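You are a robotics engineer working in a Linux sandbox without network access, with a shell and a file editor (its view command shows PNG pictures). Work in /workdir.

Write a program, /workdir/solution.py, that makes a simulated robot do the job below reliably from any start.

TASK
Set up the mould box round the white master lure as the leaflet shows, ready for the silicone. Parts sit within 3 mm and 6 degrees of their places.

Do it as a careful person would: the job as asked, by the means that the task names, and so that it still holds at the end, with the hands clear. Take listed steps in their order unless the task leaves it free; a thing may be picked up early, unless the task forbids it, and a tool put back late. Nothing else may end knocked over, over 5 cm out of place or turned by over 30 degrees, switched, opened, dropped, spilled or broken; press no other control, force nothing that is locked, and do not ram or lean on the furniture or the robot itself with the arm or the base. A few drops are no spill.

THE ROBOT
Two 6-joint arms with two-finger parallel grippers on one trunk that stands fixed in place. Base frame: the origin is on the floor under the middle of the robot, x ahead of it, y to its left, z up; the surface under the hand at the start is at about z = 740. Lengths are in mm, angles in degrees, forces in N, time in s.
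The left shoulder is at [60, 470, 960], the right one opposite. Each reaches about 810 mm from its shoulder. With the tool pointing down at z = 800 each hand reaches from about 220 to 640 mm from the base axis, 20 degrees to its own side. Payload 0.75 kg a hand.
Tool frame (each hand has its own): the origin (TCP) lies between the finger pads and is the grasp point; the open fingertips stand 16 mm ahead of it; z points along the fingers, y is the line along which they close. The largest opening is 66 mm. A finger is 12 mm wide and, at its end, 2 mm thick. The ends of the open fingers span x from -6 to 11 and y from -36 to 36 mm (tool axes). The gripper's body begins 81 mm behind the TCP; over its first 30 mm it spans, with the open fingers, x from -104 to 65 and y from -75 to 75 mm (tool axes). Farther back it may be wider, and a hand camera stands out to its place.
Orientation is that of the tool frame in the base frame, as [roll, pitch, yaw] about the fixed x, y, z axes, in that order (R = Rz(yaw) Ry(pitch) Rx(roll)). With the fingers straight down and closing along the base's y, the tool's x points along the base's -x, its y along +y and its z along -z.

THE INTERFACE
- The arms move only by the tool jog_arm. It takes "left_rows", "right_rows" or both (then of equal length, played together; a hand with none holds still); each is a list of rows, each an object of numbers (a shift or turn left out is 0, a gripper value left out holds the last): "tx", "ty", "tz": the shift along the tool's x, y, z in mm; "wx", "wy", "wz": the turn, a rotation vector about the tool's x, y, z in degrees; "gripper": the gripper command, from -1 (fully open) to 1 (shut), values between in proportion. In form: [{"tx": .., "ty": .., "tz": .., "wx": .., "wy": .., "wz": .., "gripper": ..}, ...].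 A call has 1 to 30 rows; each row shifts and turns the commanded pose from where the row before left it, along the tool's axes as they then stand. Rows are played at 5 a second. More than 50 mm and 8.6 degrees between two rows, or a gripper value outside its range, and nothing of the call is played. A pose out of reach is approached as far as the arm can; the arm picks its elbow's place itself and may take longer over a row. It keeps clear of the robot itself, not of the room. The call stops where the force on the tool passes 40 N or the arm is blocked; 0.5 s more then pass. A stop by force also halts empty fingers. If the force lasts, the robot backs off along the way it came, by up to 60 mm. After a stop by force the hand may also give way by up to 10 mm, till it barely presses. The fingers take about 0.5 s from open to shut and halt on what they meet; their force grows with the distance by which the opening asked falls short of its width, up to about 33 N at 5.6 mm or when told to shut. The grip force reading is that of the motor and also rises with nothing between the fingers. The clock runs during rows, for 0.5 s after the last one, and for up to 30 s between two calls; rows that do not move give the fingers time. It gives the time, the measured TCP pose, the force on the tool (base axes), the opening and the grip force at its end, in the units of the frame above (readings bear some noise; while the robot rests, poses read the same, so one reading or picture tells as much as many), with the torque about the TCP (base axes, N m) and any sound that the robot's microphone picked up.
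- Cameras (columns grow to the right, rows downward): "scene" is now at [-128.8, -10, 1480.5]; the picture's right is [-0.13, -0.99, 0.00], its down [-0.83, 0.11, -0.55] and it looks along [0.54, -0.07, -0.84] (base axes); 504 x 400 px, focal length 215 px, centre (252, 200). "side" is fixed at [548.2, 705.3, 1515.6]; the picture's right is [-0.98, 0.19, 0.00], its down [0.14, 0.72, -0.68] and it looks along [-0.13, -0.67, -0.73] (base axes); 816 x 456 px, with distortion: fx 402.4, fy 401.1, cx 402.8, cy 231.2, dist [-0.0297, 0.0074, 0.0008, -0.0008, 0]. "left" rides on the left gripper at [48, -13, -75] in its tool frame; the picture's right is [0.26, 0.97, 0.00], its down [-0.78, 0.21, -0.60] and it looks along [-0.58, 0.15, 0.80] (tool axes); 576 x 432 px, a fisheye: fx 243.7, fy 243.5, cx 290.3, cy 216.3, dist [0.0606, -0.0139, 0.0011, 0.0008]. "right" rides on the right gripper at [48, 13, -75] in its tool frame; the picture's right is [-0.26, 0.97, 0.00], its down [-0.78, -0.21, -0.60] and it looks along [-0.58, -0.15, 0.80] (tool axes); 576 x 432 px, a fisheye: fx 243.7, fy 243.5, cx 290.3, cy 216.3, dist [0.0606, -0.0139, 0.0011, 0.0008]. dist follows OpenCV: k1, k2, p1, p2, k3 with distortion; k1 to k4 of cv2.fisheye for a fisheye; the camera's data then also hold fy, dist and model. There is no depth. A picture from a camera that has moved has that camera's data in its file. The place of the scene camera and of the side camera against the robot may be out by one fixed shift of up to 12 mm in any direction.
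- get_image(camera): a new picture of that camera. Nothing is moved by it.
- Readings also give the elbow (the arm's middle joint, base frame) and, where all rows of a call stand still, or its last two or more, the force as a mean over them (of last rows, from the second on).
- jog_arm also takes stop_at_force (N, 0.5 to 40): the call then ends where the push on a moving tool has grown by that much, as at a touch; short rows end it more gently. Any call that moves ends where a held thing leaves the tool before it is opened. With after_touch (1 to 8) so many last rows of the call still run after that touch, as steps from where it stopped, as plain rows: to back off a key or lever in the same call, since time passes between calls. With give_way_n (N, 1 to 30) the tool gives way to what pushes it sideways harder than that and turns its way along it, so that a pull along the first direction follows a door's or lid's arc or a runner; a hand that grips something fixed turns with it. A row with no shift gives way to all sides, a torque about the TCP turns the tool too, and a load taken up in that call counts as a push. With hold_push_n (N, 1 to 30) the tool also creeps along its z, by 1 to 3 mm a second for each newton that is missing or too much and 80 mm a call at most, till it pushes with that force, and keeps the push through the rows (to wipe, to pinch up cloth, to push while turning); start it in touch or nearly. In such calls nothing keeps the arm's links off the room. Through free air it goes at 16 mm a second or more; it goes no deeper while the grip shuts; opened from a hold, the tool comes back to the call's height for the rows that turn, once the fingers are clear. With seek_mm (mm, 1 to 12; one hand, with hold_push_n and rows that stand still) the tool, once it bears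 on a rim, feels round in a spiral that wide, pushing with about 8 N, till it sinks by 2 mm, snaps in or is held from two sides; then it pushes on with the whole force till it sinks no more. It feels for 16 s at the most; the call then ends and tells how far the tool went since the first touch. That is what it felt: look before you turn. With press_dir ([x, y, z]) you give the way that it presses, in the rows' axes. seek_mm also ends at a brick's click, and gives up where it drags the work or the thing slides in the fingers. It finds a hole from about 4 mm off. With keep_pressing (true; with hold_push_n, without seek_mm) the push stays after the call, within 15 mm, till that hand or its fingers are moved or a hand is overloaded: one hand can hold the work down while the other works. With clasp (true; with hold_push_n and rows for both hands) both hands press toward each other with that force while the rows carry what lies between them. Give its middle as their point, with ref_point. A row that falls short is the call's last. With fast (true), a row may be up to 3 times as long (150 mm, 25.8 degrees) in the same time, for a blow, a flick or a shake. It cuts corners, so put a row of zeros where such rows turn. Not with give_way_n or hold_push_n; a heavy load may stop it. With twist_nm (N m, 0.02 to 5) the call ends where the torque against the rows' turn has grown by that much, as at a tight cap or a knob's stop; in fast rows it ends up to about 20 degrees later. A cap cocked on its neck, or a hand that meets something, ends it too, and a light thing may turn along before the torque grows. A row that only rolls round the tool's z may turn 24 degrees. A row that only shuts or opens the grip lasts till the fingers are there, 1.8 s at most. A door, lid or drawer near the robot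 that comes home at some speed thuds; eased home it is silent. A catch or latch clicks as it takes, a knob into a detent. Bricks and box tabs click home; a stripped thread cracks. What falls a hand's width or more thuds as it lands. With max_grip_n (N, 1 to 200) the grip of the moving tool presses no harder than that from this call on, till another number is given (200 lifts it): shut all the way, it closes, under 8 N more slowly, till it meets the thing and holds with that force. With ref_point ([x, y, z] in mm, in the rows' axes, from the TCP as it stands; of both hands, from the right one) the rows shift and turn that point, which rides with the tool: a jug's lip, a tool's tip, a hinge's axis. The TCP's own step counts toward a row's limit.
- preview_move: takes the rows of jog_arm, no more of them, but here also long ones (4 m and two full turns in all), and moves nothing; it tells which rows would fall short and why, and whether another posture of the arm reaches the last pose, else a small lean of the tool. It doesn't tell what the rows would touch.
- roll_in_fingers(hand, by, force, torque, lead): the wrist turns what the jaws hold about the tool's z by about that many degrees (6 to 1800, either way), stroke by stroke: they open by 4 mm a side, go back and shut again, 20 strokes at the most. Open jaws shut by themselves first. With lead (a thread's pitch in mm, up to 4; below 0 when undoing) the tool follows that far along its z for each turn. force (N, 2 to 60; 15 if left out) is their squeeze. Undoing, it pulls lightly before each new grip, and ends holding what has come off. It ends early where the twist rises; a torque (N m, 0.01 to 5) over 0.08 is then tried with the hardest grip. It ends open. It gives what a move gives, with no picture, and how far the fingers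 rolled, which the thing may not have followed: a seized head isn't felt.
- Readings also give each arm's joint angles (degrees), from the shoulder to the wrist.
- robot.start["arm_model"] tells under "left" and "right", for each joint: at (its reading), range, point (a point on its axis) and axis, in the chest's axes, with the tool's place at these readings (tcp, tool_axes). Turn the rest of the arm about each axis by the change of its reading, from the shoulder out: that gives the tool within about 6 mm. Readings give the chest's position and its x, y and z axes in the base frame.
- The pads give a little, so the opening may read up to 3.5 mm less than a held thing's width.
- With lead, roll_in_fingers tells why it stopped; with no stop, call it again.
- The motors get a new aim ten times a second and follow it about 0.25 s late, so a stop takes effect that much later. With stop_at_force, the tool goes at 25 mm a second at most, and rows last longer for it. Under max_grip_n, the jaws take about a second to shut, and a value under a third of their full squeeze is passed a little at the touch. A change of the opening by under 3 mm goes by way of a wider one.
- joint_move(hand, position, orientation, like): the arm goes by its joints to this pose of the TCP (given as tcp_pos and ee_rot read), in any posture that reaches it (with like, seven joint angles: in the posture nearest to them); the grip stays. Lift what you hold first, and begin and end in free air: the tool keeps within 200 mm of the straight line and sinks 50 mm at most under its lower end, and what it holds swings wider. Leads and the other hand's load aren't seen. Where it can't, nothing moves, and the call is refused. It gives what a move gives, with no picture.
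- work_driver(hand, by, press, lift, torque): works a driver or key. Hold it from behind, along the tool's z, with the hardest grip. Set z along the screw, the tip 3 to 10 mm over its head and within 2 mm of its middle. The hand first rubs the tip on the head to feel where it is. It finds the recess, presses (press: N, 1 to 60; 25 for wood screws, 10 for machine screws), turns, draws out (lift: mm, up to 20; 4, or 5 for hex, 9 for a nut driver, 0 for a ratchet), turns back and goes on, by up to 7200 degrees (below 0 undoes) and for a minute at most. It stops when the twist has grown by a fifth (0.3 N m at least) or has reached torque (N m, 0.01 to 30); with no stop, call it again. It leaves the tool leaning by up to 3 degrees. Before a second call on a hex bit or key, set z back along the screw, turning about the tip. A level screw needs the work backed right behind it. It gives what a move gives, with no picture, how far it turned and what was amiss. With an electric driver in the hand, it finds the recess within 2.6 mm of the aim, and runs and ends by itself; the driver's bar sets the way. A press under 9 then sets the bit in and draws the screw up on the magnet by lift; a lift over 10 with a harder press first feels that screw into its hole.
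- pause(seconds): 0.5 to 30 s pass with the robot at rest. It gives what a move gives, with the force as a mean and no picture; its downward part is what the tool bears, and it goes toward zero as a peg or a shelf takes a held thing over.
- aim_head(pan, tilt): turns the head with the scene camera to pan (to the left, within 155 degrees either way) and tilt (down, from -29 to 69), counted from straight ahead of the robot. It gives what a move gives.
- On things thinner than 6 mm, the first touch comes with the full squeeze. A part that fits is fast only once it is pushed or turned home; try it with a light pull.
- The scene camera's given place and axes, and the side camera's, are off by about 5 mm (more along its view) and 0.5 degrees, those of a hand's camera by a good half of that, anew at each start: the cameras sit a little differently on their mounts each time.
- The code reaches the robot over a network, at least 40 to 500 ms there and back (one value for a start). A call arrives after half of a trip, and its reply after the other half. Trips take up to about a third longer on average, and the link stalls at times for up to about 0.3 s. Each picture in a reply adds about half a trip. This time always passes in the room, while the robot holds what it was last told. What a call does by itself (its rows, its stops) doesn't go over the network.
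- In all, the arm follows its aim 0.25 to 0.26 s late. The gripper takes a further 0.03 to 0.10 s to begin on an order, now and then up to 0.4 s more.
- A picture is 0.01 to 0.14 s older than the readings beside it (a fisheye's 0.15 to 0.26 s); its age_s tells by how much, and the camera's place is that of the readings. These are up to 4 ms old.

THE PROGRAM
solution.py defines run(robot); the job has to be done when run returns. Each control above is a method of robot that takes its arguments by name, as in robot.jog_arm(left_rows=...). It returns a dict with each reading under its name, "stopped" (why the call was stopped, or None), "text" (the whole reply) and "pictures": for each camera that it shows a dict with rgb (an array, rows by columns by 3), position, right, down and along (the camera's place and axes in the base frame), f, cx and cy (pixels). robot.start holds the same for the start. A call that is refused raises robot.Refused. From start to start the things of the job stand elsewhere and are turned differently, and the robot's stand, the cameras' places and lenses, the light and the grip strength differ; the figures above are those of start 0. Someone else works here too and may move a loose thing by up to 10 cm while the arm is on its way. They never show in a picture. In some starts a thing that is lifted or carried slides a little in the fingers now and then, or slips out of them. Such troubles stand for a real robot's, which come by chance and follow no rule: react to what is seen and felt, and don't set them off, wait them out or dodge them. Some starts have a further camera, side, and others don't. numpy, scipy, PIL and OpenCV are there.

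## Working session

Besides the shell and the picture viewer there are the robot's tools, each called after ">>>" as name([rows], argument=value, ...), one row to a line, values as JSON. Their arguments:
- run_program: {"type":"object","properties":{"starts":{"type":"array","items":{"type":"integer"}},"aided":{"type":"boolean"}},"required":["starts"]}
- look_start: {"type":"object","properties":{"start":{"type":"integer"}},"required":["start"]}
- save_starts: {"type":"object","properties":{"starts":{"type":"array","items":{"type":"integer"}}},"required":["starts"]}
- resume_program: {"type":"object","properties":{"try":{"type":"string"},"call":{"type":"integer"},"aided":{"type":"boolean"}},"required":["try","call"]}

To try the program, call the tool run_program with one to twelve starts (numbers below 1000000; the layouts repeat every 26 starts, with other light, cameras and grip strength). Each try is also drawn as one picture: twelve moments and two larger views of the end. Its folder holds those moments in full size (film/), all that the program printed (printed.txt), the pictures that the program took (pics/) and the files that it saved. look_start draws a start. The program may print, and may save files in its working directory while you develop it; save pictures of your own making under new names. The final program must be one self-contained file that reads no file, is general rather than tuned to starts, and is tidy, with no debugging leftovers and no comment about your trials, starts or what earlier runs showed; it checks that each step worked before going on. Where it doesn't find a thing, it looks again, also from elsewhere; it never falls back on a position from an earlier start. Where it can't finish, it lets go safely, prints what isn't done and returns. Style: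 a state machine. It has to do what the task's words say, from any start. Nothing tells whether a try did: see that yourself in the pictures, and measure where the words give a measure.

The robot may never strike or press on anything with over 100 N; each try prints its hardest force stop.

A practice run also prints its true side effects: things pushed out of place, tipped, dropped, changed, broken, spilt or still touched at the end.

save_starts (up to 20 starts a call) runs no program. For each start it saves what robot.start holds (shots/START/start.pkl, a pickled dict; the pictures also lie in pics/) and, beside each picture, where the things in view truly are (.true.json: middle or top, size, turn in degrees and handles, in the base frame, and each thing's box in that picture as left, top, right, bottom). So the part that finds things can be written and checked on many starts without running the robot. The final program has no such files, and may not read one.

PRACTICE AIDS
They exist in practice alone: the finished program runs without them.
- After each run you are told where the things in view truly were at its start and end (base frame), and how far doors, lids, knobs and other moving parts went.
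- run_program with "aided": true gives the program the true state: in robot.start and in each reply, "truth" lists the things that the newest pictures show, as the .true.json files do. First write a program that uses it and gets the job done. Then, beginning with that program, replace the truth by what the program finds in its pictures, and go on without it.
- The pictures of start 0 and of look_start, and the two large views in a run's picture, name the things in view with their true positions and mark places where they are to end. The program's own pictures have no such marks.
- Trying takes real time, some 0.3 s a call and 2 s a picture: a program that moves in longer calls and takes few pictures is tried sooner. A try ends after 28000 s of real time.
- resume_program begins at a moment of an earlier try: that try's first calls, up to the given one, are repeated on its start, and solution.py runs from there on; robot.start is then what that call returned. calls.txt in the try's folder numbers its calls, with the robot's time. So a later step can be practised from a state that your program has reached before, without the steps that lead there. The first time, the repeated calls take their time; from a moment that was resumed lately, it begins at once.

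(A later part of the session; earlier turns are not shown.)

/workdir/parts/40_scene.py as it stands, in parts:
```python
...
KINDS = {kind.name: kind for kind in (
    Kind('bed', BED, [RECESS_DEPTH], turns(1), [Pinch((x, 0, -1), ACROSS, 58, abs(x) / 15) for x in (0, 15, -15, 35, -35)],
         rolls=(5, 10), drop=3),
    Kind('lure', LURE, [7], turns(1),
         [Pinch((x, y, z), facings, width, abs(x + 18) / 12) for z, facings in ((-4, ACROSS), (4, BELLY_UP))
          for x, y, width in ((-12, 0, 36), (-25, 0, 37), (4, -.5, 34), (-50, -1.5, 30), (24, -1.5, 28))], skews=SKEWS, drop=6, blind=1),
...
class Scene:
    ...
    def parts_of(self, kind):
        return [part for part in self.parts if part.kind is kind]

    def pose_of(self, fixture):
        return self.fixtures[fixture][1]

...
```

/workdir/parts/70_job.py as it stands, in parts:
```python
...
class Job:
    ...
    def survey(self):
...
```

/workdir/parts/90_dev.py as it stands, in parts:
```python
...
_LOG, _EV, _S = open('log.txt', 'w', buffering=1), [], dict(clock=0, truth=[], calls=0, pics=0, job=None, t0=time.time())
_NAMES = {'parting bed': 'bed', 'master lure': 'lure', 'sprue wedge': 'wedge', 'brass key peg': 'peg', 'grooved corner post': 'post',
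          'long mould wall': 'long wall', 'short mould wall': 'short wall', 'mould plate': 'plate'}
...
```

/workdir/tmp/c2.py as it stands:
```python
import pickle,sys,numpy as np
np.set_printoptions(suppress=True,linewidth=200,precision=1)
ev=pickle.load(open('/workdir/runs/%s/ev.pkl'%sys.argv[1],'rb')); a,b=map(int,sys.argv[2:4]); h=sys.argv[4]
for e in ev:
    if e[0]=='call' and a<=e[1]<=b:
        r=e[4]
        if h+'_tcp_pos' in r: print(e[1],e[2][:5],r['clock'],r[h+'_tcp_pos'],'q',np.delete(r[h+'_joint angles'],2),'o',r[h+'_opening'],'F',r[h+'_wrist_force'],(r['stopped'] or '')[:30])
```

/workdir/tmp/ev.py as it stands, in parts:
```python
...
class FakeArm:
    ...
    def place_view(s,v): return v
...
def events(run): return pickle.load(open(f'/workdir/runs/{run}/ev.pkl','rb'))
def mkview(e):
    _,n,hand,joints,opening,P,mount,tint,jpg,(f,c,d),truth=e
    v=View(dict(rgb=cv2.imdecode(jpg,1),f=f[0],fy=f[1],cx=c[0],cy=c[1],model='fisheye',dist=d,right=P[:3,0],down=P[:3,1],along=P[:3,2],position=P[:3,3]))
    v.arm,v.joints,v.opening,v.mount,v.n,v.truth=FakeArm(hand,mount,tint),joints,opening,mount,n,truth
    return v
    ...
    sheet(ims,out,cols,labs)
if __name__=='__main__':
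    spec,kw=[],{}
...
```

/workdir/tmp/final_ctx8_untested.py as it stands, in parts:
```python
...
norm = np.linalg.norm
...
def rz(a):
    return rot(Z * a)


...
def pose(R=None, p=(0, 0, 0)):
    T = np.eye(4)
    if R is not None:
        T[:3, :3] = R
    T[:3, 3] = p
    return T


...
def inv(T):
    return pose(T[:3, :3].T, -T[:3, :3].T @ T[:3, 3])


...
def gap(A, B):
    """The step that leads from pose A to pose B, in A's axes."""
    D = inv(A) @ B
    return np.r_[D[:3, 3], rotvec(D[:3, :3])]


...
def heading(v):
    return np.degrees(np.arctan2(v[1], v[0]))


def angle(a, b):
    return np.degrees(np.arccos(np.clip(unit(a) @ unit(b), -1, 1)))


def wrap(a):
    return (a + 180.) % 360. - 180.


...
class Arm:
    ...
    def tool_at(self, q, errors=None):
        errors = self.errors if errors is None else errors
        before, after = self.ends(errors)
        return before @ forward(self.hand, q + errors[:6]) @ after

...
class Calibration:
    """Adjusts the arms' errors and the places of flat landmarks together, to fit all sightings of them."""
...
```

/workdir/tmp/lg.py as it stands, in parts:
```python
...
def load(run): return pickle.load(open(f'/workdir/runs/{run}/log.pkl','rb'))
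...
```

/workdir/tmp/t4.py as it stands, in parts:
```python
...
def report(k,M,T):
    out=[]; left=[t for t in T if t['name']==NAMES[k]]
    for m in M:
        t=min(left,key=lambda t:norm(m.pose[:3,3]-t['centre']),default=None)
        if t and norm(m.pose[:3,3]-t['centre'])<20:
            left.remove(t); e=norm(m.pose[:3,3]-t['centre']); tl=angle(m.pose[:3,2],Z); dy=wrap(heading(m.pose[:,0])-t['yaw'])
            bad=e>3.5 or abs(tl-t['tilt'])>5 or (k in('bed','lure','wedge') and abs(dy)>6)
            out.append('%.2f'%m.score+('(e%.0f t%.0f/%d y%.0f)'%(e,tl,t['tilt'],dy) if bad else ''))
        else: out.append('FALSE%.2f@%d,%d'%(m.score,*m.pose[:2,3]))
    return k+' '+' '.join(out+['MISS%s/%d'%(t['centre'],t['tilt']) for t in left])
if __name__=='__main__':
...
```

View /workdir/tmp/a.png

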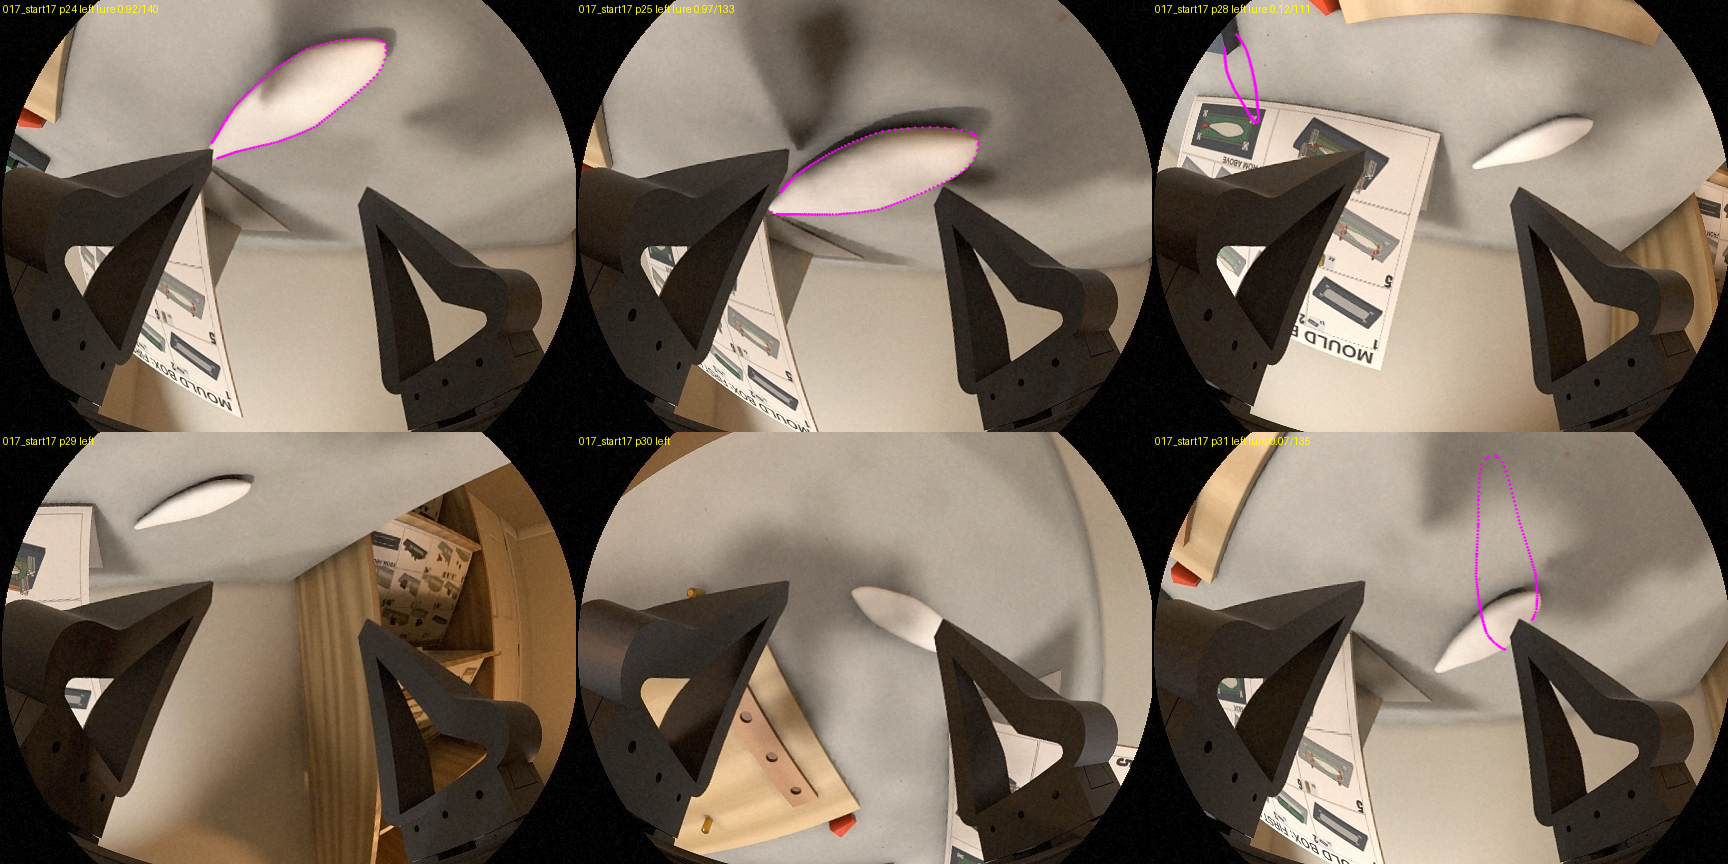

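```bash
cd /workdir && cat > tmp/sv.py <<'EOF'
"""replays the survey of a run from its logged views: sv.py RUN..."""
from ev import *
class Fake:
    def __init__(s,start): s.start=start; s.Refused=Setback
NAMES=dict(bed='parting bed',lure='master lure',wedge='sprue wedge',peg='brass key peg',post='grooved corner post')
def load_run(run):
    s=int(run.split('start')[1]); st=pickle.load(open(f'/workdir/shots/{s}/start.pkl','rb')); job=Job(Fake(st)); ev=events(run)
    k=[i for i,e in enumerate(ev) if e[0]=='scene'][0]; V=[mkview(e) for e in ev[:k] if e[0]=='view']
    for v in V: v.arm=job.arms[v.arm.hand=='right']; v.arm.place_view(v)
    T={}
    for v in V:
        for t in v.truth: T[t['name'],tuple(t['centre'])]=t
    return job,V,list(T.values())
def replay(run,parts=True,log=False):
    job,V,T=load_run(run); queue=list(V); nothing=lambda *a,**k:True
    for a in job.arms: a.settle=a.follow=nothing; a.look=lambda:(lambda v:v.arm.place_view(v))(queue.pop(0))
    class Out(Exception): pass
    job.look_at=lambda *a,**k:(lambda v:v.arm.place_view(v))(queue.pop(0) if queue else V[-1])
    import lib
    if log:
        add=Calibration.add
        def add2(s,view,name,match): 
            d=gap(s.pose_of(name),match.pose); add(s,view,name,match); print('  p%d'%view.n,view.arm.hand,name,'%.2f/%d'%(match.score,match.count),d,s.values[15*s.arms.index(view.arm):][:6])
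        Calibration.add=add2
    fp=lib.find_parts
    if not parts: lib.find_parts=lambda *a,**k:[]
    job.survey(); lib.find_parts=fp
    return job,V,T
def report(job,T):
    P=job.scene.pose_of('plate'); t=[t for t in T if 'plate' in t['name']][0]; yaw=wrap(2*(heading(P[:,0])-t['yaw']))/2
    A=pose(rz(heading(P[:,0])-yaw),t['centre'])@inv(pose(P[:3,:3],(*P[:2,3],751))); out=['plate %s %.1f'%((P[:2,3]-t['centre'][:2]).round(),yaw)]
    for k,name in NAMES.items():
        left=[t for t in T if t['name']==name]; w=[]
        for p in job.scene.parts_of(KINDS[k]):
            at=(A@p.pose)[:3,3]; t=min(left,key=lambda t:norm(at-t['centre']),default=None)
            if t and norm(at-t['centre'])<20:
                left.remove(t); e=norm(at-t['centre']); tl=angle(p.pose[:3,2],Z); dy=wrap(heading((A@p.pose)[:,0])-t['yaw'])
                if e>6 or abs(tl-t['tilt'])>7 or (k in('bed','lure','wedge') and abs(dy)>8): w.append('(e%.0f t%.0f/%d y%.0f)'%(e,tl,t['tilt'],dy))
            else: w.append('FALSE@%d,%d'%tuple(at[:2]))
        w+=['MISS%s/%d'%(t['centre'],t['tilt']) for t in left]
        if w: out.append(k+' '+' '.join(w))
    return ' | '.join(out)
if __name__=='__main__':
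    for run in [a for a in sys.argv[1:] if 'start' in a]:
        t0=time.time(); job,V,T=replay(run,'noparts' not in sys.argv,'log' in sys.argv); C=job.calibration
        r=np.array([norm(gap(C.pose_of(n),a.tool_at(q)@seen)[:3]) for a,q,n,seen,w in C.sightings])
        print(run,'%.0fs'%(time.time()-t0),len(V),'views',len(C.sightings),'res %.1f %.1f'%(np.median(r),r.max()),report(job,T)[:None if 'noparts' not in sys.argv else 24],flush=True)
EOF
cd tmp && python3 sv.py 017_start22 log && python3 ev.py 017_start22 1 2 3 4 5 6 13 14 17
```

```text
  p10 right plate 0.91/475 [-2.43  1.45 -2.98  1.97 -2.13 -2.19] [ 1.05  0.07 -0.1  -2.75 -0.64 -0.51]
  p11 right plate 0.82/359 [ 3.37  0.61 -0.28 -0.21 -0.42 -0.02] [ 1.23  0.54 -0.93 -2.94  0.02  0.73]
  p4 left plate 0.88/287 [-10.61 -17.6    1.76   2.99   3.68   2.77] [ 2.07 -1.05  0.03 -3.77  1.28 -0.83]
  p9 right plate 0.87/284 [-0.17 -0.7   0.12 -0.01 -0.11  0.08] [ 0.69  0.48 -0.78 -2.97 -0.04  0.69]
  p12 right plate 0.76/220 [ 0.55 -0.17  0.52 -0.06 -0.03 -0.03] [ 0.74  0.35 -0.69 -3.06 -0.1   0.79]
  p8 right plate 0.84/257 [-0.17 -0.04 -0.22  0.04 -0.03  0.02] [ 0.72  0.33 -0.62 -3.03 -0.13  0.76]
  p9 right walls board 0.72/500 [ -8.57 -12.31   0.02   0.08  -0.16   3.08] [ 0.79  0.37 -0.7  -3.04 -0.06  0.77]
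  p12 right walls board 0.80/500 [ 0.52  0.09  0.64  0.08 -0.07  0.2 ] [ 0.75  0.22 -0.5  -3.01 -0.18  0.74]
  p8 right walls board 0.73/500 [ 0.45  0.65 -0.93  0.03 -0.08 -0.11] [ 0.74  0.16 -0.51 -2.99 -0.21  0.71]
  p4 left parts board 0.62/360 [11.07 -2.75  4.48  0.86 -1.66  1.73] [ 1.59 -1.04  0.31 -2.54  1.7  -0.97]
  p5 left parts board 0.65/413 [ 1.96  7.25  3.48  1.68 -0.96 -0.15] [-0.06 -1.28 -0.07 -0.56  1.9  -3.71]
  p3 left parts board 0.77/270 [-4.49  1.64 -1.59  0.35 -0.55  0.09] [-0.01 -0.85 -0.88  0.04  2.62 -3.49]
  p10 right walls board 0.69/500 [ 0.4  -0.07  0.07  0.02 -0.05  0.06] [ 1.02  0.17 -0.56 -2.99 -0.17  0.72]
  p6 left parts board 0.65/360 [ 1.5  -0.03  1.13  0.16 -0.23 -0.03] [-0.07 -1.33 -0.43 -0.12  2.6  -3.49]
  p7 right walls board 0.82/344 [-0.12  0.5   0.35  0.01 -0.09 -0.01] [ 1.14  0.19 -0.59 -3.01 -0.16  0.75]
  p11 right walls board 0.90/407 [-0.71  0.27 -0.12 -0.01 -0.01  0.04] [ 1.15  0.26 -0.62 -3.04 -0.13  0.76]
  p13 left plate 0.84/377 [ 3.46  4.5  10.25  0.4   0.16 -0.92] [ 0.02 -0.58  0.13 -0.34  1.   -3.51]
  p13 left walls board 0.76/336 [-0.87 -0.33  0.13  0.1  -0.14 -0.12] [ 0.02 -0.52  0.19 -0.37  0.82 -3.49]
  p13 left parts board 0.72/233 [-1.9   1.57 -0.18  0.05 -0.11  0.08] [-0.03 -0.85  0.33 -0.4   0.9  -3.5 ]
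  p14 left plate 0.88/455 [ 1.55  1.62  2.66 -0.11 -0.28 -0.13] [-0.03 -0.83  0.43 -0.41  0.69 -3.56]
  p14 left walls board 0.57/500 [-0.81  0.49 -1.08 -0.02 -0.11 -0.05] [-0.06 -0.74  0.41 -0.34  0.69 -3.6 ]
  p15 right plate 0.93/370 [ 0.26  0.07  0.28 -0.05  0.03  0.04] [ 0.96  0.34 -0.64 -3.04 -0.15  0.78]
  p15 right walls board 0.93/191 [-0.51  0.17  0.4  -0.1  -0.05 -0.02] [ 0.96  0.32 -0.67 -3.04 -0.12  0.77]
  p15 right parts board 0.71/260 [-4.09 -0.06 -1.41  0.01  0.17  0.12] [ 0.83  0.37 -0.61 -2.99 -0.21  0.72]
  p16 right plate 0.95/372 [-1.08 -1.12  0.97 -0.03  0.06  0.04] [ 0.83  0.3  -0.61 -2.94 -0.16  0.7 ]
  p16 right parts board 0.76/387 [-1.82 -0.95 -2.11 -0.11  0.15  0.02] [ 0.81  0.12 -0.56 -3.01 -0.17  0.77]
  p17 right walls board 0.74/500 [-0.88  0.15 -1.12  0.02  0.05 -0.08] [ 0.81  0.05 -0.51 -2.99 -0.19  0.78]
  p17 right parts board 0.83/432 [ 0.1  -0.9  -2.71 -0.02  0.04 -0.03] [ 0.83  0.27 -0.58 -2.97 -0.18  0.79]
  p19 right walls board 0.66/282 [-0.7  -0.28  0.82 -0.02  0.08 -0.12] [ 0.84  0.25 -0.54 -2.98 -0.2   0.82]
  p19 right walls board 0.66/269 [-0.53 -0.13  0.65 -0.03  0.07 -0.09] [ 0.85  0.24 -0.52 -2.98 -0.21  0.84]
017_start22 24s 19 views 30 res 0.7 9.8 plate [3. 1.] 0.5 | lure (e8 t1/2 y0) | wedge (e4 t101/24 y0) | post MISS[515.0, -518.0, 780.0]/0
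```

View /workdir/tmp/a.png

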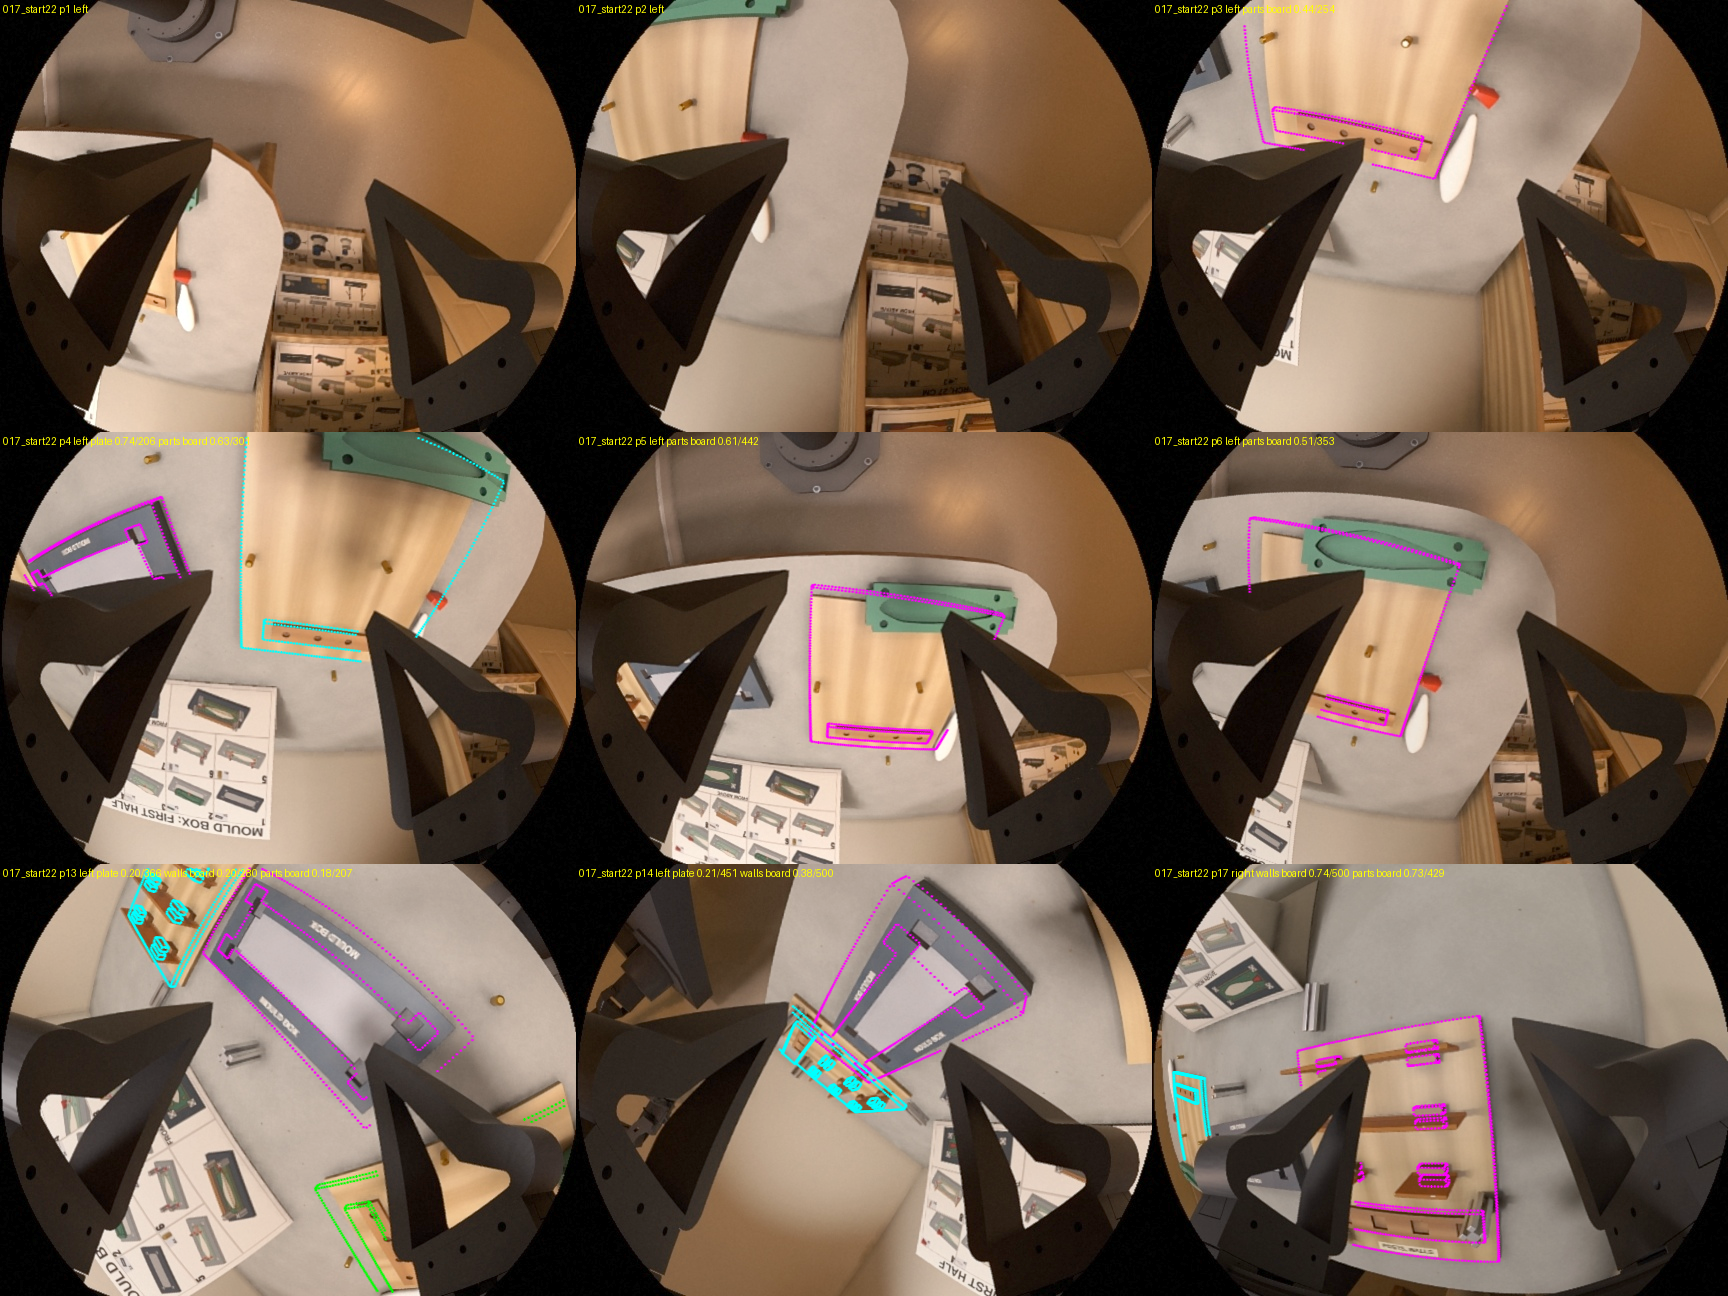

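```bash
cd /workdir; sed -n '/CHOOSE long wall/,$p' runs/017_start9/log.txt | cut -c1-200
```

```text
 617.5 c370 CHOOSE long wall [ 592.5 -338.7  777.0] -> [  0.0 -32.0] r tilt30 o21[-60   0  10]  PASS cpu 90
 627.3 c373 APPROACH GRASP p108 0.90/242 [ 592.7 -338.0  776.9] [596.0, -340.0, 777.0]
 637.6 c382 GRASP p110 hold [-1.9  0.1 -1.0 -0.6 -0.2  0.1] 0.96/82 0.96/81 o3.9 F 32.8
 642.5 c383 CARRY HAND_OVER r tilt27 o19[-61   0   8] [369.6  72.2 940.3] l tilt23 o19[-60   0  10]
 642.5 c384     look p111 hold [-1.5  0.0 -1.2 -0.3  9.8  0.3] 0.95/81 0.96/82 o3.9
 663.8 c399     look p114 hold [-0.7  0.1 -1.4  0.2  0.4  0.1] 0.88/73 0.92/74 o3.9
 663.8 c399 HAND_OVER CARRY p114
 671.9 c402   obs p115 [-1.1  1.2 65.6 -0.7  0.0  0.5] 0.75/380 hold [-0.5  0.1 -1.5  0.6 -0.0 -0.4] 0.90/71 0.95/74 o3.9 TRUE [-0.8  1.2 66.8] t0
 674.1 c404   obs p116 [-1.7  1.6 56.4  0.3  0.6  0.2] 0.78/376 hold [-0.6  0.1 -1.4  0.7  0.3 -0.4] 0.93/72 0.99/74 o3.9 TRUE [-1.8  2.2 57.8] t1
 677.5 c406     feed [ 7.1  0.2 65.6 -0.0 -3.8 -0.1] F [9.1, -13.2, 0.0] o 3.9 32.6
 678.9 c407     feed [ 4.7  1.4 54.3 -0.1 -3.8  0.1] F [2.5, -2.9, 3.5] o 3.9 33.0
 680.1 c408     feed [ 4.3 -0.2 53.6 -0.3 -3.7 -0.0] F [-1.9, 3.8, 0.5] o 3.9 33.2
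 681.4 c409     feed [-2.7  0.7 56.2 -0.2 -4.1  0.1] F [8.4, -12.6, 0.0] o 3.9 32.5
 682.6 c410     feed [-2.0  0.2 46.4 -0.4 -0.4 -0.2] F [-9.1, 10.9, 0.4] o 3.9 33.7
 683.6 c411     feed [ 0.9 -0.1 44.3 -0.3 -0.4 -0.1] F [-8.7, 11.1, -0.3] o 3.9 32.7
 684.6 c413     look p117 hold [-0.6  0.1 -1.4  0.7  0.3 -0.4] 0.97/62 0.98/65 o3.9 [ 2.0 -0.7 38.3 -0.5 -0.3 -0.0] TRUE [ 1.2 -1.8 38.8] t0
 686.0 c415     look p118 hold [-0.7  0.1 -1.2  0.7  0.2 -0.3] 0.90/54 0.90/58 o3.9 [ 2.8  0.4 30.1 -0.2 -0.9 -0.0] TRUE [ 3.2 -0.8 31.8] t1
 687.4 c417     look p119 hold [-0.5  0.1 -1.5  0.7  0.4 -0.4] 0.91/47 0.94/51 o3.9 [ 0.5  0.2 21.3 -0.4 -0.4 -0.0] TRUE [ 1.2  0.2 21.8] t1
 688.8 c419     look p120 hold [-0.6  0.1 -1.5  0.7  0.4 -0.5] 0.93/43 0.96/47 o3.9 [ 2.1  0.7 14.7 -0.3 -0.6 -0.2] TRUE [ 2.2 -0.8 15.8] t1
 688.8 c419     sink  [ 2.2 -0.4 14.7 -0.5 -0.4 -0.2] F [-0.3, -2.4, 2.8]
 688.8 c420   obs p121 [ 2.3 -0.8 14.6 -0.3 -0.5 -0.2] 0.72/311 hold [-0.5  0.1 -1.5  0.7  0.5 -0.4] 0.95/43 0.94/47 o3.9 TRUE [ 2.2  0.2 15.8] t1
 695.6 c423     hover [ 1.0 -0.9 15.6 -0.2 -0.1  0.2]
 696.6 c425     look p122 hold [-0.5  0.1 -1.5  0.7  0.5 -0.5] 0.95/39 0.98/44 o3.9 [ 0.9  0.5 10.6 -0.1 -0.2  0.1] TRUE [ 1.2  0.2 11.8] t1
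 698.2 c426     sink  [ 1.3  0.1  0.5 -0.1 -0.0  0.1] F [-0.9, -0.1, 9.4]
 698.2 c427   obs p123 [ 1.1 -0.4 -0.1  0.3 -0.1 -0.2] 0.66/268 hold [-0.6  0.2 -1.4  0.2  0.6 -0.1] 1.00/18 0.96/24 o3.9 TRUE [1.2 0.2 0.8] t0
 703.4 c430   judge long wall True 1.00/126 [0.2 0.3 0.2 0.1 0.3 0.0] [0.4 0.8] 0.78/382 TRUE [1.2 0.2 0.8] t0
 703.4 c430 CHECK long wall CHOOSE p124 1.00/126 TRUE [1.2 0.2 0.8] t0
 703.4 c430 CHOOSE long wall [ 527.5 -333.3  777.0] -> [ 0.0 32.0] r tilt0 o21[-60   0  10]   cpu 98
 714.4 c434 APPROACH GRASP p125 0.92/247 [ 528.1 -333.7  777.0] [531.0, -335.0, 777.0]
 725.1 c443 GRASP p127 hold [-0.4  0.0  0.7 -0.4  0.2  0.3] 0.88/69 0.91/65 o3.9 F 32.8
 731.0 c445   obs p128 [-2.8  1.9 62.2  0.1 -0.8 -0.1] 0.88/457 hold [-0.2  0.2  0.3 -0.8 -0.2  0.3] 0.96/70 0.97/77 o3.9 TRUE [-2.2  1.8 61.8] t0
 732.7 c447   obs p129 [-0.9  1.0 59.4  0.1 -0.1  0.1] 0.87/477 hold [-0.1  0.2  0.3 -0.8 -0.3  0.3] 0.98/70 0.97/77 o3.9 TRUE [-1.2  0.8 58.8] t1
 735.4 c449     feed [ 3.4  1.2 64.0  0.3 -3.3 -0.1] F [8.6, 12.1, -1.9] o 3.9 33.1
 736.8 c450     feed [ 2.5 -0.1 51.1  0.1 -3.1 -0.0] F [1.0, 2.3, 2.5] o 3.9 32.9
 738.0 c451     feed [-3.8  1.1 54.4  0.4 -3.4 -0.1] F [11.3, 14.9, -1.4] o 3.9 33.3
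 739.2 c452     feed [-4.4  0.4 44.3  0.1  0.1 -0.1] F [-9.3, -12.5, -0.6] o 3.9 32.5
 740.2 c453     feed [-0.0 -0.2 42.0 -0.2 -0.4 -0.0] F [-6.5, -9.4, -0.7] o 3.9 32.7
 741.5 c455     look p130 hold [-0.2  0.1  0.2 -0.8  0.1  0.4] 0.93/59 0.93/66 o3.9 [-0.7 -0.5 35.9 -0.1  0.3 -0.1] TRUE [-0.2 -0.2 35.8] t2
 742.8 c457     look p131 hold [-0.1  0.2  0.3 -0.8  0.4  0.4] 0.97/55 0.96/63 o3.9 [ 0.3  0.5 27.6  0.2  0.0 -0.2] TRUE [ 0.8 -0.2 27.8] t1
 744.2 c459     look p132 hold [ 0.0  0.2  0.3 -0.9  0.1  0.2] 1.00/52 0.97/60 o3.9 [-0.2 -0.3 20.4  0.5 -0.2 -0.1] TRUE [-0.2 -1.2 20.8] t1
 745.6 c461     look p133 hold [-0.2 -0.1  0.3 -0.1  0.2  0.3] 0.94/35 0.99/42 o3.9 [-0.2 -0.8 11.3 -0.5  0.0 -0.1] TRUE [-0.2 -1.2 11.8] t1
 747.2 c462     sink  [ 1.1  1.2  0.5  0.1 -0.1 -0.0] F [2.7, 5.1, 5.0]
 747.2 c463   obs p134 [ 0.3 -0.2  0.7 -0.3  0.1 -0.0] 0.76/330 hold [-0.3 -0.1  0.3  0.0 -0.0  0.5] 1.00/24 1.00/33 o3.9 TRUE [0.8 0.8 0.8] t0
 751.2 c466   judge long wall True 0.82/167 [-0.2 -0.5  0.3 -0.2  0.7 -0.2] [1.1 1.2] 0.86/500 TRUE [ 0.8 -0.2  0.8] t0
 751.2 c466 CHECK long wall CHOOSE p135 0.82/167 TRUE [ 0.8 -0.2  0.8] t0
 751.2 c466 CHOOSE short wall [ 467.0 -274.2  777.0] -> [-103.0    0.0] r tilt10 o21[ 0  0 10]   cpu 102
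 758.6 c469 APPROACH GRASP p136 0.85/86 [ 467.4 -273.6  777.0] [470.0, -276.0, 777.0]
 768.8 c478 GRASP p138 hold [ 1.0  0.0 -1.1 -0.3  0.1  0.5] 0.93/65 0.97/66 o3.9 F 32.6
 772.6 c480   obs p139 [-1.2 -2.5 68.8 -0.5 -0.2  0.3] 0.80/500 hold [ 2.5  0.2 -0.8 -0.6  0.3  0.4] 0.85/65 0.86/68 o3.9 TRUE [ 0.4 -0.2 67.8] t1
 774.2 c482   obs p140 [ 1.0 -0.5 58.4  0.1 -0.3 -0.0] 0.84/500 hold [ 2.4  0.2 -0.8 -0.7  0.1  0.3] 0.91/65 0.88/68 o3.9 TRUE [ 2.4  1.8 57.8] t1
 777.5 c484     feed [ 1.0 -0.3 62.6  0.2 -9.9  0.1] F [16.2, 11.9, -0.4] o 3.9 32.8
 778.9 c485     feed [-0.6 -0.3 48.6  0.1 -9.8 -0.1] F [3.5, 1.8, 4.0] o 3.9 33.0
 780.1 c486     feed [ -7.4   1.1  53.5   0.1 -10.2  -0.0] F [14.8, 11.1, -2.0] o 3.9 32.8
 781.9 c487     feed [-5.3  0.8 42.0  0.0  0.2  0.2] F [-16.5, -14.0, -1.2] o 3.9 33.0
 782.9 c488     feed [-2.1  1.3 40.4  0.1  0.3  0.2] F [-14.6, -14.0, -1.2] o 3.9 33.1
 784.0 c490     look p141 hold [ 2.3  0.1 -0.9 -0.6  0.2  0.3] 0.94/50 0.94/55 o3.9 [-1.2  0.9 34.6  0.1  0.4  0.2] TRUE [-0.6  1.8 33.8] t1
 785.5 c492     look p142 hold [ 2.2  0.1 -0.9 -0.6 -0.0  0.3] 0.96/45 0.96/49 o3.9 [-0.5  1.5 26.1  0.2 -0.0  0.0] TRUE [-0.6  2.8 25.8] t0
 787.1 c494     look p143 hold [ 1.9  0.1 -1.0 -0.5  0.3  0.3] 0.87/40 0.96/42 o3.9 [-1.6  0.2 16.4  0.0  0.8  0.1] TRUE [ 0.4  0.8 14.8] t1
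 788.6 c496     look p144 hold [ 1.7 -0.0 -1.1  0.0  0.6  0.2] 0.96/29 0.97/31 o3.9 [-1.9 -0.0  9.4 -0.3  0.8 -0.0] TRUE [0.4 0.8 7.8] t0
 790.2 c497     sink  [-0.1 -1.3  1.6 -0.2 -0.1 -0.2] F [12.0, 7.4, 13.0]
 790.2 c498   obs p145 [-0.8 -0.8  0.9 -0.2  0.3  0.1] 0.80/352 hold [ 2.1 -0.1 -1.0 -0.0  0.1  0.2] 1.00/17 1.00/27 o3.9 TRUE [0.4 0.8 0.8] t0
 793.9 c501   judge short wall True 0.92/37 [ 0.7  0.2  0.3 -0.2  0.3 -0.1] [0.6 0.4] 0.77/500 TRUE [1.0 1.9 0.8] t0
 793.9 c501 CHECK short wall CHOOSE p146 0.92/37 TRUE [1.0 1.9 0.8] t0
 793.9 c501 CHOOSE short wall [ 460.1 -383.9  777.0] -> [103.0   0.0] r tilt0 o21[ 0  0 10]   cpu 105
 799.6 c504 APPROACH GRASP p147 0.90/94 [ 459.8 -383.8  777.0] [463.0, -386.0, 777.0]
 809.8 c513 GRASP p149 hold [ 0.4 -0.1 -0.5  0.0  0.3  0.3] 0.92/61 0.91/66 o3.9 F 33.1
 814.3 c515   obs p150 [-1.4  5.0 60.8 -0.1  0.6 -0.9] 0.75/500 hold [ 0.0  0.1 -0.4 -0.5  0.2  0.2] 1.00/38 0.88/66 o3.9 TRUE [-2.0  4.1 61.8] t0
 816.3 c517   obs p151 [ 1.6  0.2 65.6  0.7 -0.4 -0.0] 0.72/500 hold [ 0.0  0.1 -0.4 -0.6  0.0  0.2] 0.95/46 0.88/58 o3.9 TRUE [ 1.0 -0.9 66.8] t1
 819.9 c519     feed [  1.4   0.3  60.9  -0.1 -10.2   0.2] F [9.2, 14.7, -1.6] o 3.9 32.9
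 821.1 c520     feed [  0.7  -0.2  49.0   0.0 -10.0   0.2] F [2.2, 3.4, 4.0] o 3.9 33.0
 822.3 c521     feed [ -5.5  -0.6  52.8   0.1 -10.5   0.2] F [9.0, 14.4, -1.6] o 3.9 33.4
 824.2 c522     feed [-3.5 -1.4 40.9 -0.1 -0.0 -0.0] F [-9.9, -16.6, -1.6] o 3.9 32.9
 825.4 c523     feed [-2.4 -0.1 47.3  0.1 -0.5  0.2] F [5.5, 6.7, -3.1] o 3.9 32.7
 826.6 c524     feed [-0.7 -1.1 39.4 -0.1  0.2  0.2] F [-10.5, -16.6, -0.2] o 3.9 33.2
 827.9 c526     look p152 hold [ 0.2  0.1 -0.3 -0.8 -0.2  0.2] 0.97/34 0.94/52 o3.9 [ 0.7  0.4 33.8  0.4 -0.5  0.2] TRUE [-0.0 -0.9 34.8] t0
 829.4 c528     look p153 hold [-0.0  0.1 -0.4 -0.8 -0.1  0.2] 0.94/32 0.93/44 o3.9 [ 0.1  0.0 23.9 -0.2  0.3  0.2] TRUE [-0.0 -1.9 24.8] t1
 831.0 c530     look p154 hold [-0.0  0.1 -0.4 -0.7 -0.1  0.2] 0.94/34 0.91/46 o3.9 [ 0.2  0.9 21.0 -0.0 -0.5  0.2] TRUE [-1.0 -0.9 21.8] t1
 832.6 c532     look p155 hold [-0.1  0.1 -0.5 -0.7 -0.0  0.2] 0.94/32 0.94/35 o3.9 [ 0.4  0.9  6.3 -0.0  0.0  0.1] TRUE [-1.0 -0.9  6.8] t1
 834.1 c533     sink  [-0.0  0.6 -0.2  0.1  0.0  0.1] F [-5.3, -5.8, 7.9]
 834.1 c534   obs p156 [ 0.6 -0.0 -0.4 -0.4 -0.4 -0.1] 0.79/500 hold [ 0.0 -0.1 -0.5 -0.1 -0.2  0.3] 1.00/16 1.00/29 o3.9 TRUE [-1.0 -0.9  0.8] t1
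 838.3 c537   judge short wall True 0.92/39 [ 0.5 -0.1  0.3  0.3  0.5 -0.0] [0.3 0.3] 0.79/500 TRUE [0.7 0.5 0.8] t0
 838.3 c537 CHECK short wall CHOOSE p157 0.92/39 TRUE [0.7 0.5 0.8] t0
 862.7 c545 INSPECT CHOOSE p159
 875.1 c549 FINISH DONE p159
```

```bash
cd /workdir && sed -n '/CHOOSE long wall/,$p' runs/017_start11/log.txt | cut -c1-200 | head -70
```

```text
 914.1 c470 CHOOSE long wall [ 566.8 -396.7  777.0] -> [  0.0 -32.0] r tilt10 o21[-60   0  10]   cpu 137
 920.9 c473 APPROACH GRASP p136 0.78/279 [ 561.7 -396.9  777.4] [565.0, -392.0, 777.0]
 932.7 c482 GRASP p138 hold [ 0.7 -0.0 -0.1 -0.6 -0.0  0.4] 0.86/80 0.87/84 o4.0 F 33.4
 939.6 c484   obs p139 [-2.4 -2.2 59.2 -0.7 -0.4 -0.1] 0.76/375 hold [ 1.4  0.1 -0.2 -0.6  0.3  0.4] 0.95/81 0.94/84 o4.0 TRUE [-2.9 -0.0 58.8] t1
 942.0 c486   obs p140 [ 0.3 -0.6 60.7  0.5 -0.4 -0.3] 0.82/372 hold [ 1.4  0.1 -0.2 -0.5  0.4  0.3] 0.95/81 0.95/83 o4.0 TRUE [ 0.1  1.0 59.8] t0
 945.4 c488     feed [ 3.7 -1.5 67.0 -0.6 -3.3  0.2] F [18.3, 11.7, -0.2] o 4.0 32.8
 946.9 c489     feed [ 3.6 -0.0 52.2  0.0 -3.1  0.2] F [4.7, 2.7, 3.7] o 4.0 32.6
 948.2 c490     feed [-4.1 -1.8 56.9 -0.2 -3.4  0.1] F [17.1, 11.3, -0.6] o 4.0 33.2
 949.6 c491     feed [-3.7 -2.0 49.9 -0.6 -0.2 -0.1] F [-15.7, -10.3, 2.1] o 4.0 32.9
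 951.0 c492     feed [-3.3 -0.9 49.8 -0.4 -0.2  0.3] F [-4.4, -2.5, 4.9] o 4.0 32.8
 952.3 c493     feed [ 0.4 -2.1 49.6 -0.4 -0.2  0.2] F [-16.1, -10.4, 1.6] o 4.0 33.4
 953.8 c495     look p141 hold [ 2.5  0.2 -1.3 -0.5 11.3  0.3] 0.52/74 0.39/97 SLID o4.0 [-1.4 -0.6 33.1 -0.4 10.4  0.2] TRUE [ 0.1  1.0 30.8] t12
 956.5 c497     look p142 hold [ 2.8  0.2 -1.5 -0.4 11.9  0.2] 0.96/74 0.97/77 o4.0 [ 0.5 -2.0 32.6 -0.8  0.4  0.3] TRUE [ 2.1  3.0 30.8] t2
 956.5 c497     sink  [ 2.4  0.7 32.6 -0.5 -0.7  0.3] F [14.5, 8.7, -3.1]
 956.5 c498   obs p143 [ 2.0  0.6 32.1 -0.9 -0.8  0.4] 0.74/328 hold [ 2.8  0.2 -1.6 -0.3 12.0  0.2] 0.96/75 0.96/77 o4.0 TRUE [ 2.1  3.0 30.8] t2
 956.5 c498 SEAT SETBACK the long wall has slid in the fingers p143
 960.8 c500 RECOVER CARRY p143
 962.7 c502   obs p144 [ 2.9  0.7 71.4  0.2 -0.8 -0.1] 0.82/405 hold [ 1.4  0.2 -1.2 -0.3 11.7  0.2] 0.95/86 0.95/86 o4.0 TRUE [ 3.1  2.0 69.8] t1
 964.7 c504   obs p145 [ 0.7  0.3 61.2 -0.1 -0.1  0.2] 0.78/388 hold [ 1.3  0.2 -1.2 -0.3 11.8  0.3] 0.94/87 0.94/86 o4.0 TRUE [ 0.1  1.0 59.8] t1
 968.3 c506     feed [ 3.0 -2.3 65.5 -0.5 -3.2 -0.2] F [15.7, 9.0, -1.7] o 4.0 33.1
 969.8 c507     feed [ 3.0 -0.8 50.5  0.3 -2.8  0.0] F [-1.9, -1.1, 2.4] o 4.0 33.3
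 971.2 c508     feed [-5.1 -2.4 57.1 -0.4 -3.4 -0.1] F [14.4, 8.4, -2.0] o 4.0 33.3
 972.5 c509     feed [-5.0 -3.9 51.8 -0.6 -0.1 -0.5] F [-12.3, -7.4, 4.7] o 4.0 32.4
 973.8 c510     feed [-4.4 -2.7 51.5 -0.4 -0.2 -0.0] F [-4.0, -3.1, 7.2] o 4.0 32.9
 974.9 c511     feed [-4.3 -2.7 51.3 -0.4 -0.2 -0.0] F [0.2, -1.0, 7.0] o 4.0 33.6
 976.3 c512     feed [ 0.3 -5.2 51.0 -0.7 -0.4 -0.2] F [-12.5, -8.0, 4.4] o 4.0 32.6
 977.8 c514     look p146 hold [ 2.0  0.1 -1.2 -0.2 22.9  0.1] 0.54/73 0.41/88 SLID o4.0 [-1.7 -3.9 33.9 -0.7 10.3  0.1] TRUE [ 3.1 -2.0 33.8] t11
 980.5 c516     look p147 hold [ 1.6  0.1 -1.7 -0.5 25.6 -0.2] 0.88/87 0.99/89 o4.0 [ 3.3 -6.5 46.9 -1.4  1.6  0.1] TRUE [ 7.1  2.0 43.8] t5
 980.5 c516     sink  [ 7.0  2.6 46.9 -1.8 -1.2  0.1] F [12.1, 5.9, 4.2]
 980.5 c517   obs p148 [ 7.0  1.7 46.5 -1.8 -1.2 -0.1] 0.74/380 hold [ 1.6  0.1 -1.7 -0.4 25.7 -0.2] 0.87/86 0.99/89 o4.0 TRUE [ 7.1  2.0 42.8] t5
 980.5 c517 SEAT SETBACK the long wall has slid in the fingers p148
 984.7 c519 RECOVER CARRY p148
 986.6 c521   obs p149 [ 1.7 -0.0 69.4 -0.5 -0.6 -0.1] 0.87/357 hold [ 1.9  0.1 -1.8 -0.4 26.2 -0.2] 0.97/93 0.96/94 o4.0 TRUE [ 2.1 -0.0 66.8] t3
 988.5 c523   obs p150 [ 0.3  0.0 61.4  0.1 -0.1  0.2] 0.84/364 hold [ 1.9  0.1 -1.8 -0.4 26.2 -0.2] 0.97/94 0.96/94 o4.0 TRUE [ 0.1 -0.0 58.8] t3
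 991.6 c525     feed [ 3.3 -2.1 64.1 -0.3 -3.1 -0.2] F [13.8, 6.0, -3.4] o 4.0 33.3
 993.1 c526     feed [ 3.2 -1.4 52.8  0.0 -3.3 -0.0] F [-3.0, -1.8, 2.7] o 4.0 32.9
 994.4 c527     feed [ 3.3 -1.6 52.3 -0.1 -3.3 -0.1] F [10.1, 2.9, 0.0] o 4.0 32.6
 995.5 c528     feed [ 3.3 -1.5 52.1 -0.1 -3.3 -0.1] F [8.0, 3.7, 0.7] o 4.0 33.4
 996.9 c529     feed [-5.2 -3.5 55.3 -0.4 -3.1 -0.2] F [13.5, 5.0, -4.2] o 4.0 32.9
 998.2 c530     feed [-4.6 -0.7 44.7 -0.1  0.2  0.1] F [-11.4, -5.1, 1.5] o 4.0 33.1
 999.3 c531     feed [-1.8  0.2 41.0  0.2  0.2 -0.0] F [-10.8, -6.1, 1.2] o 4.0 33.3
1000.6 c532 TIME UP
```

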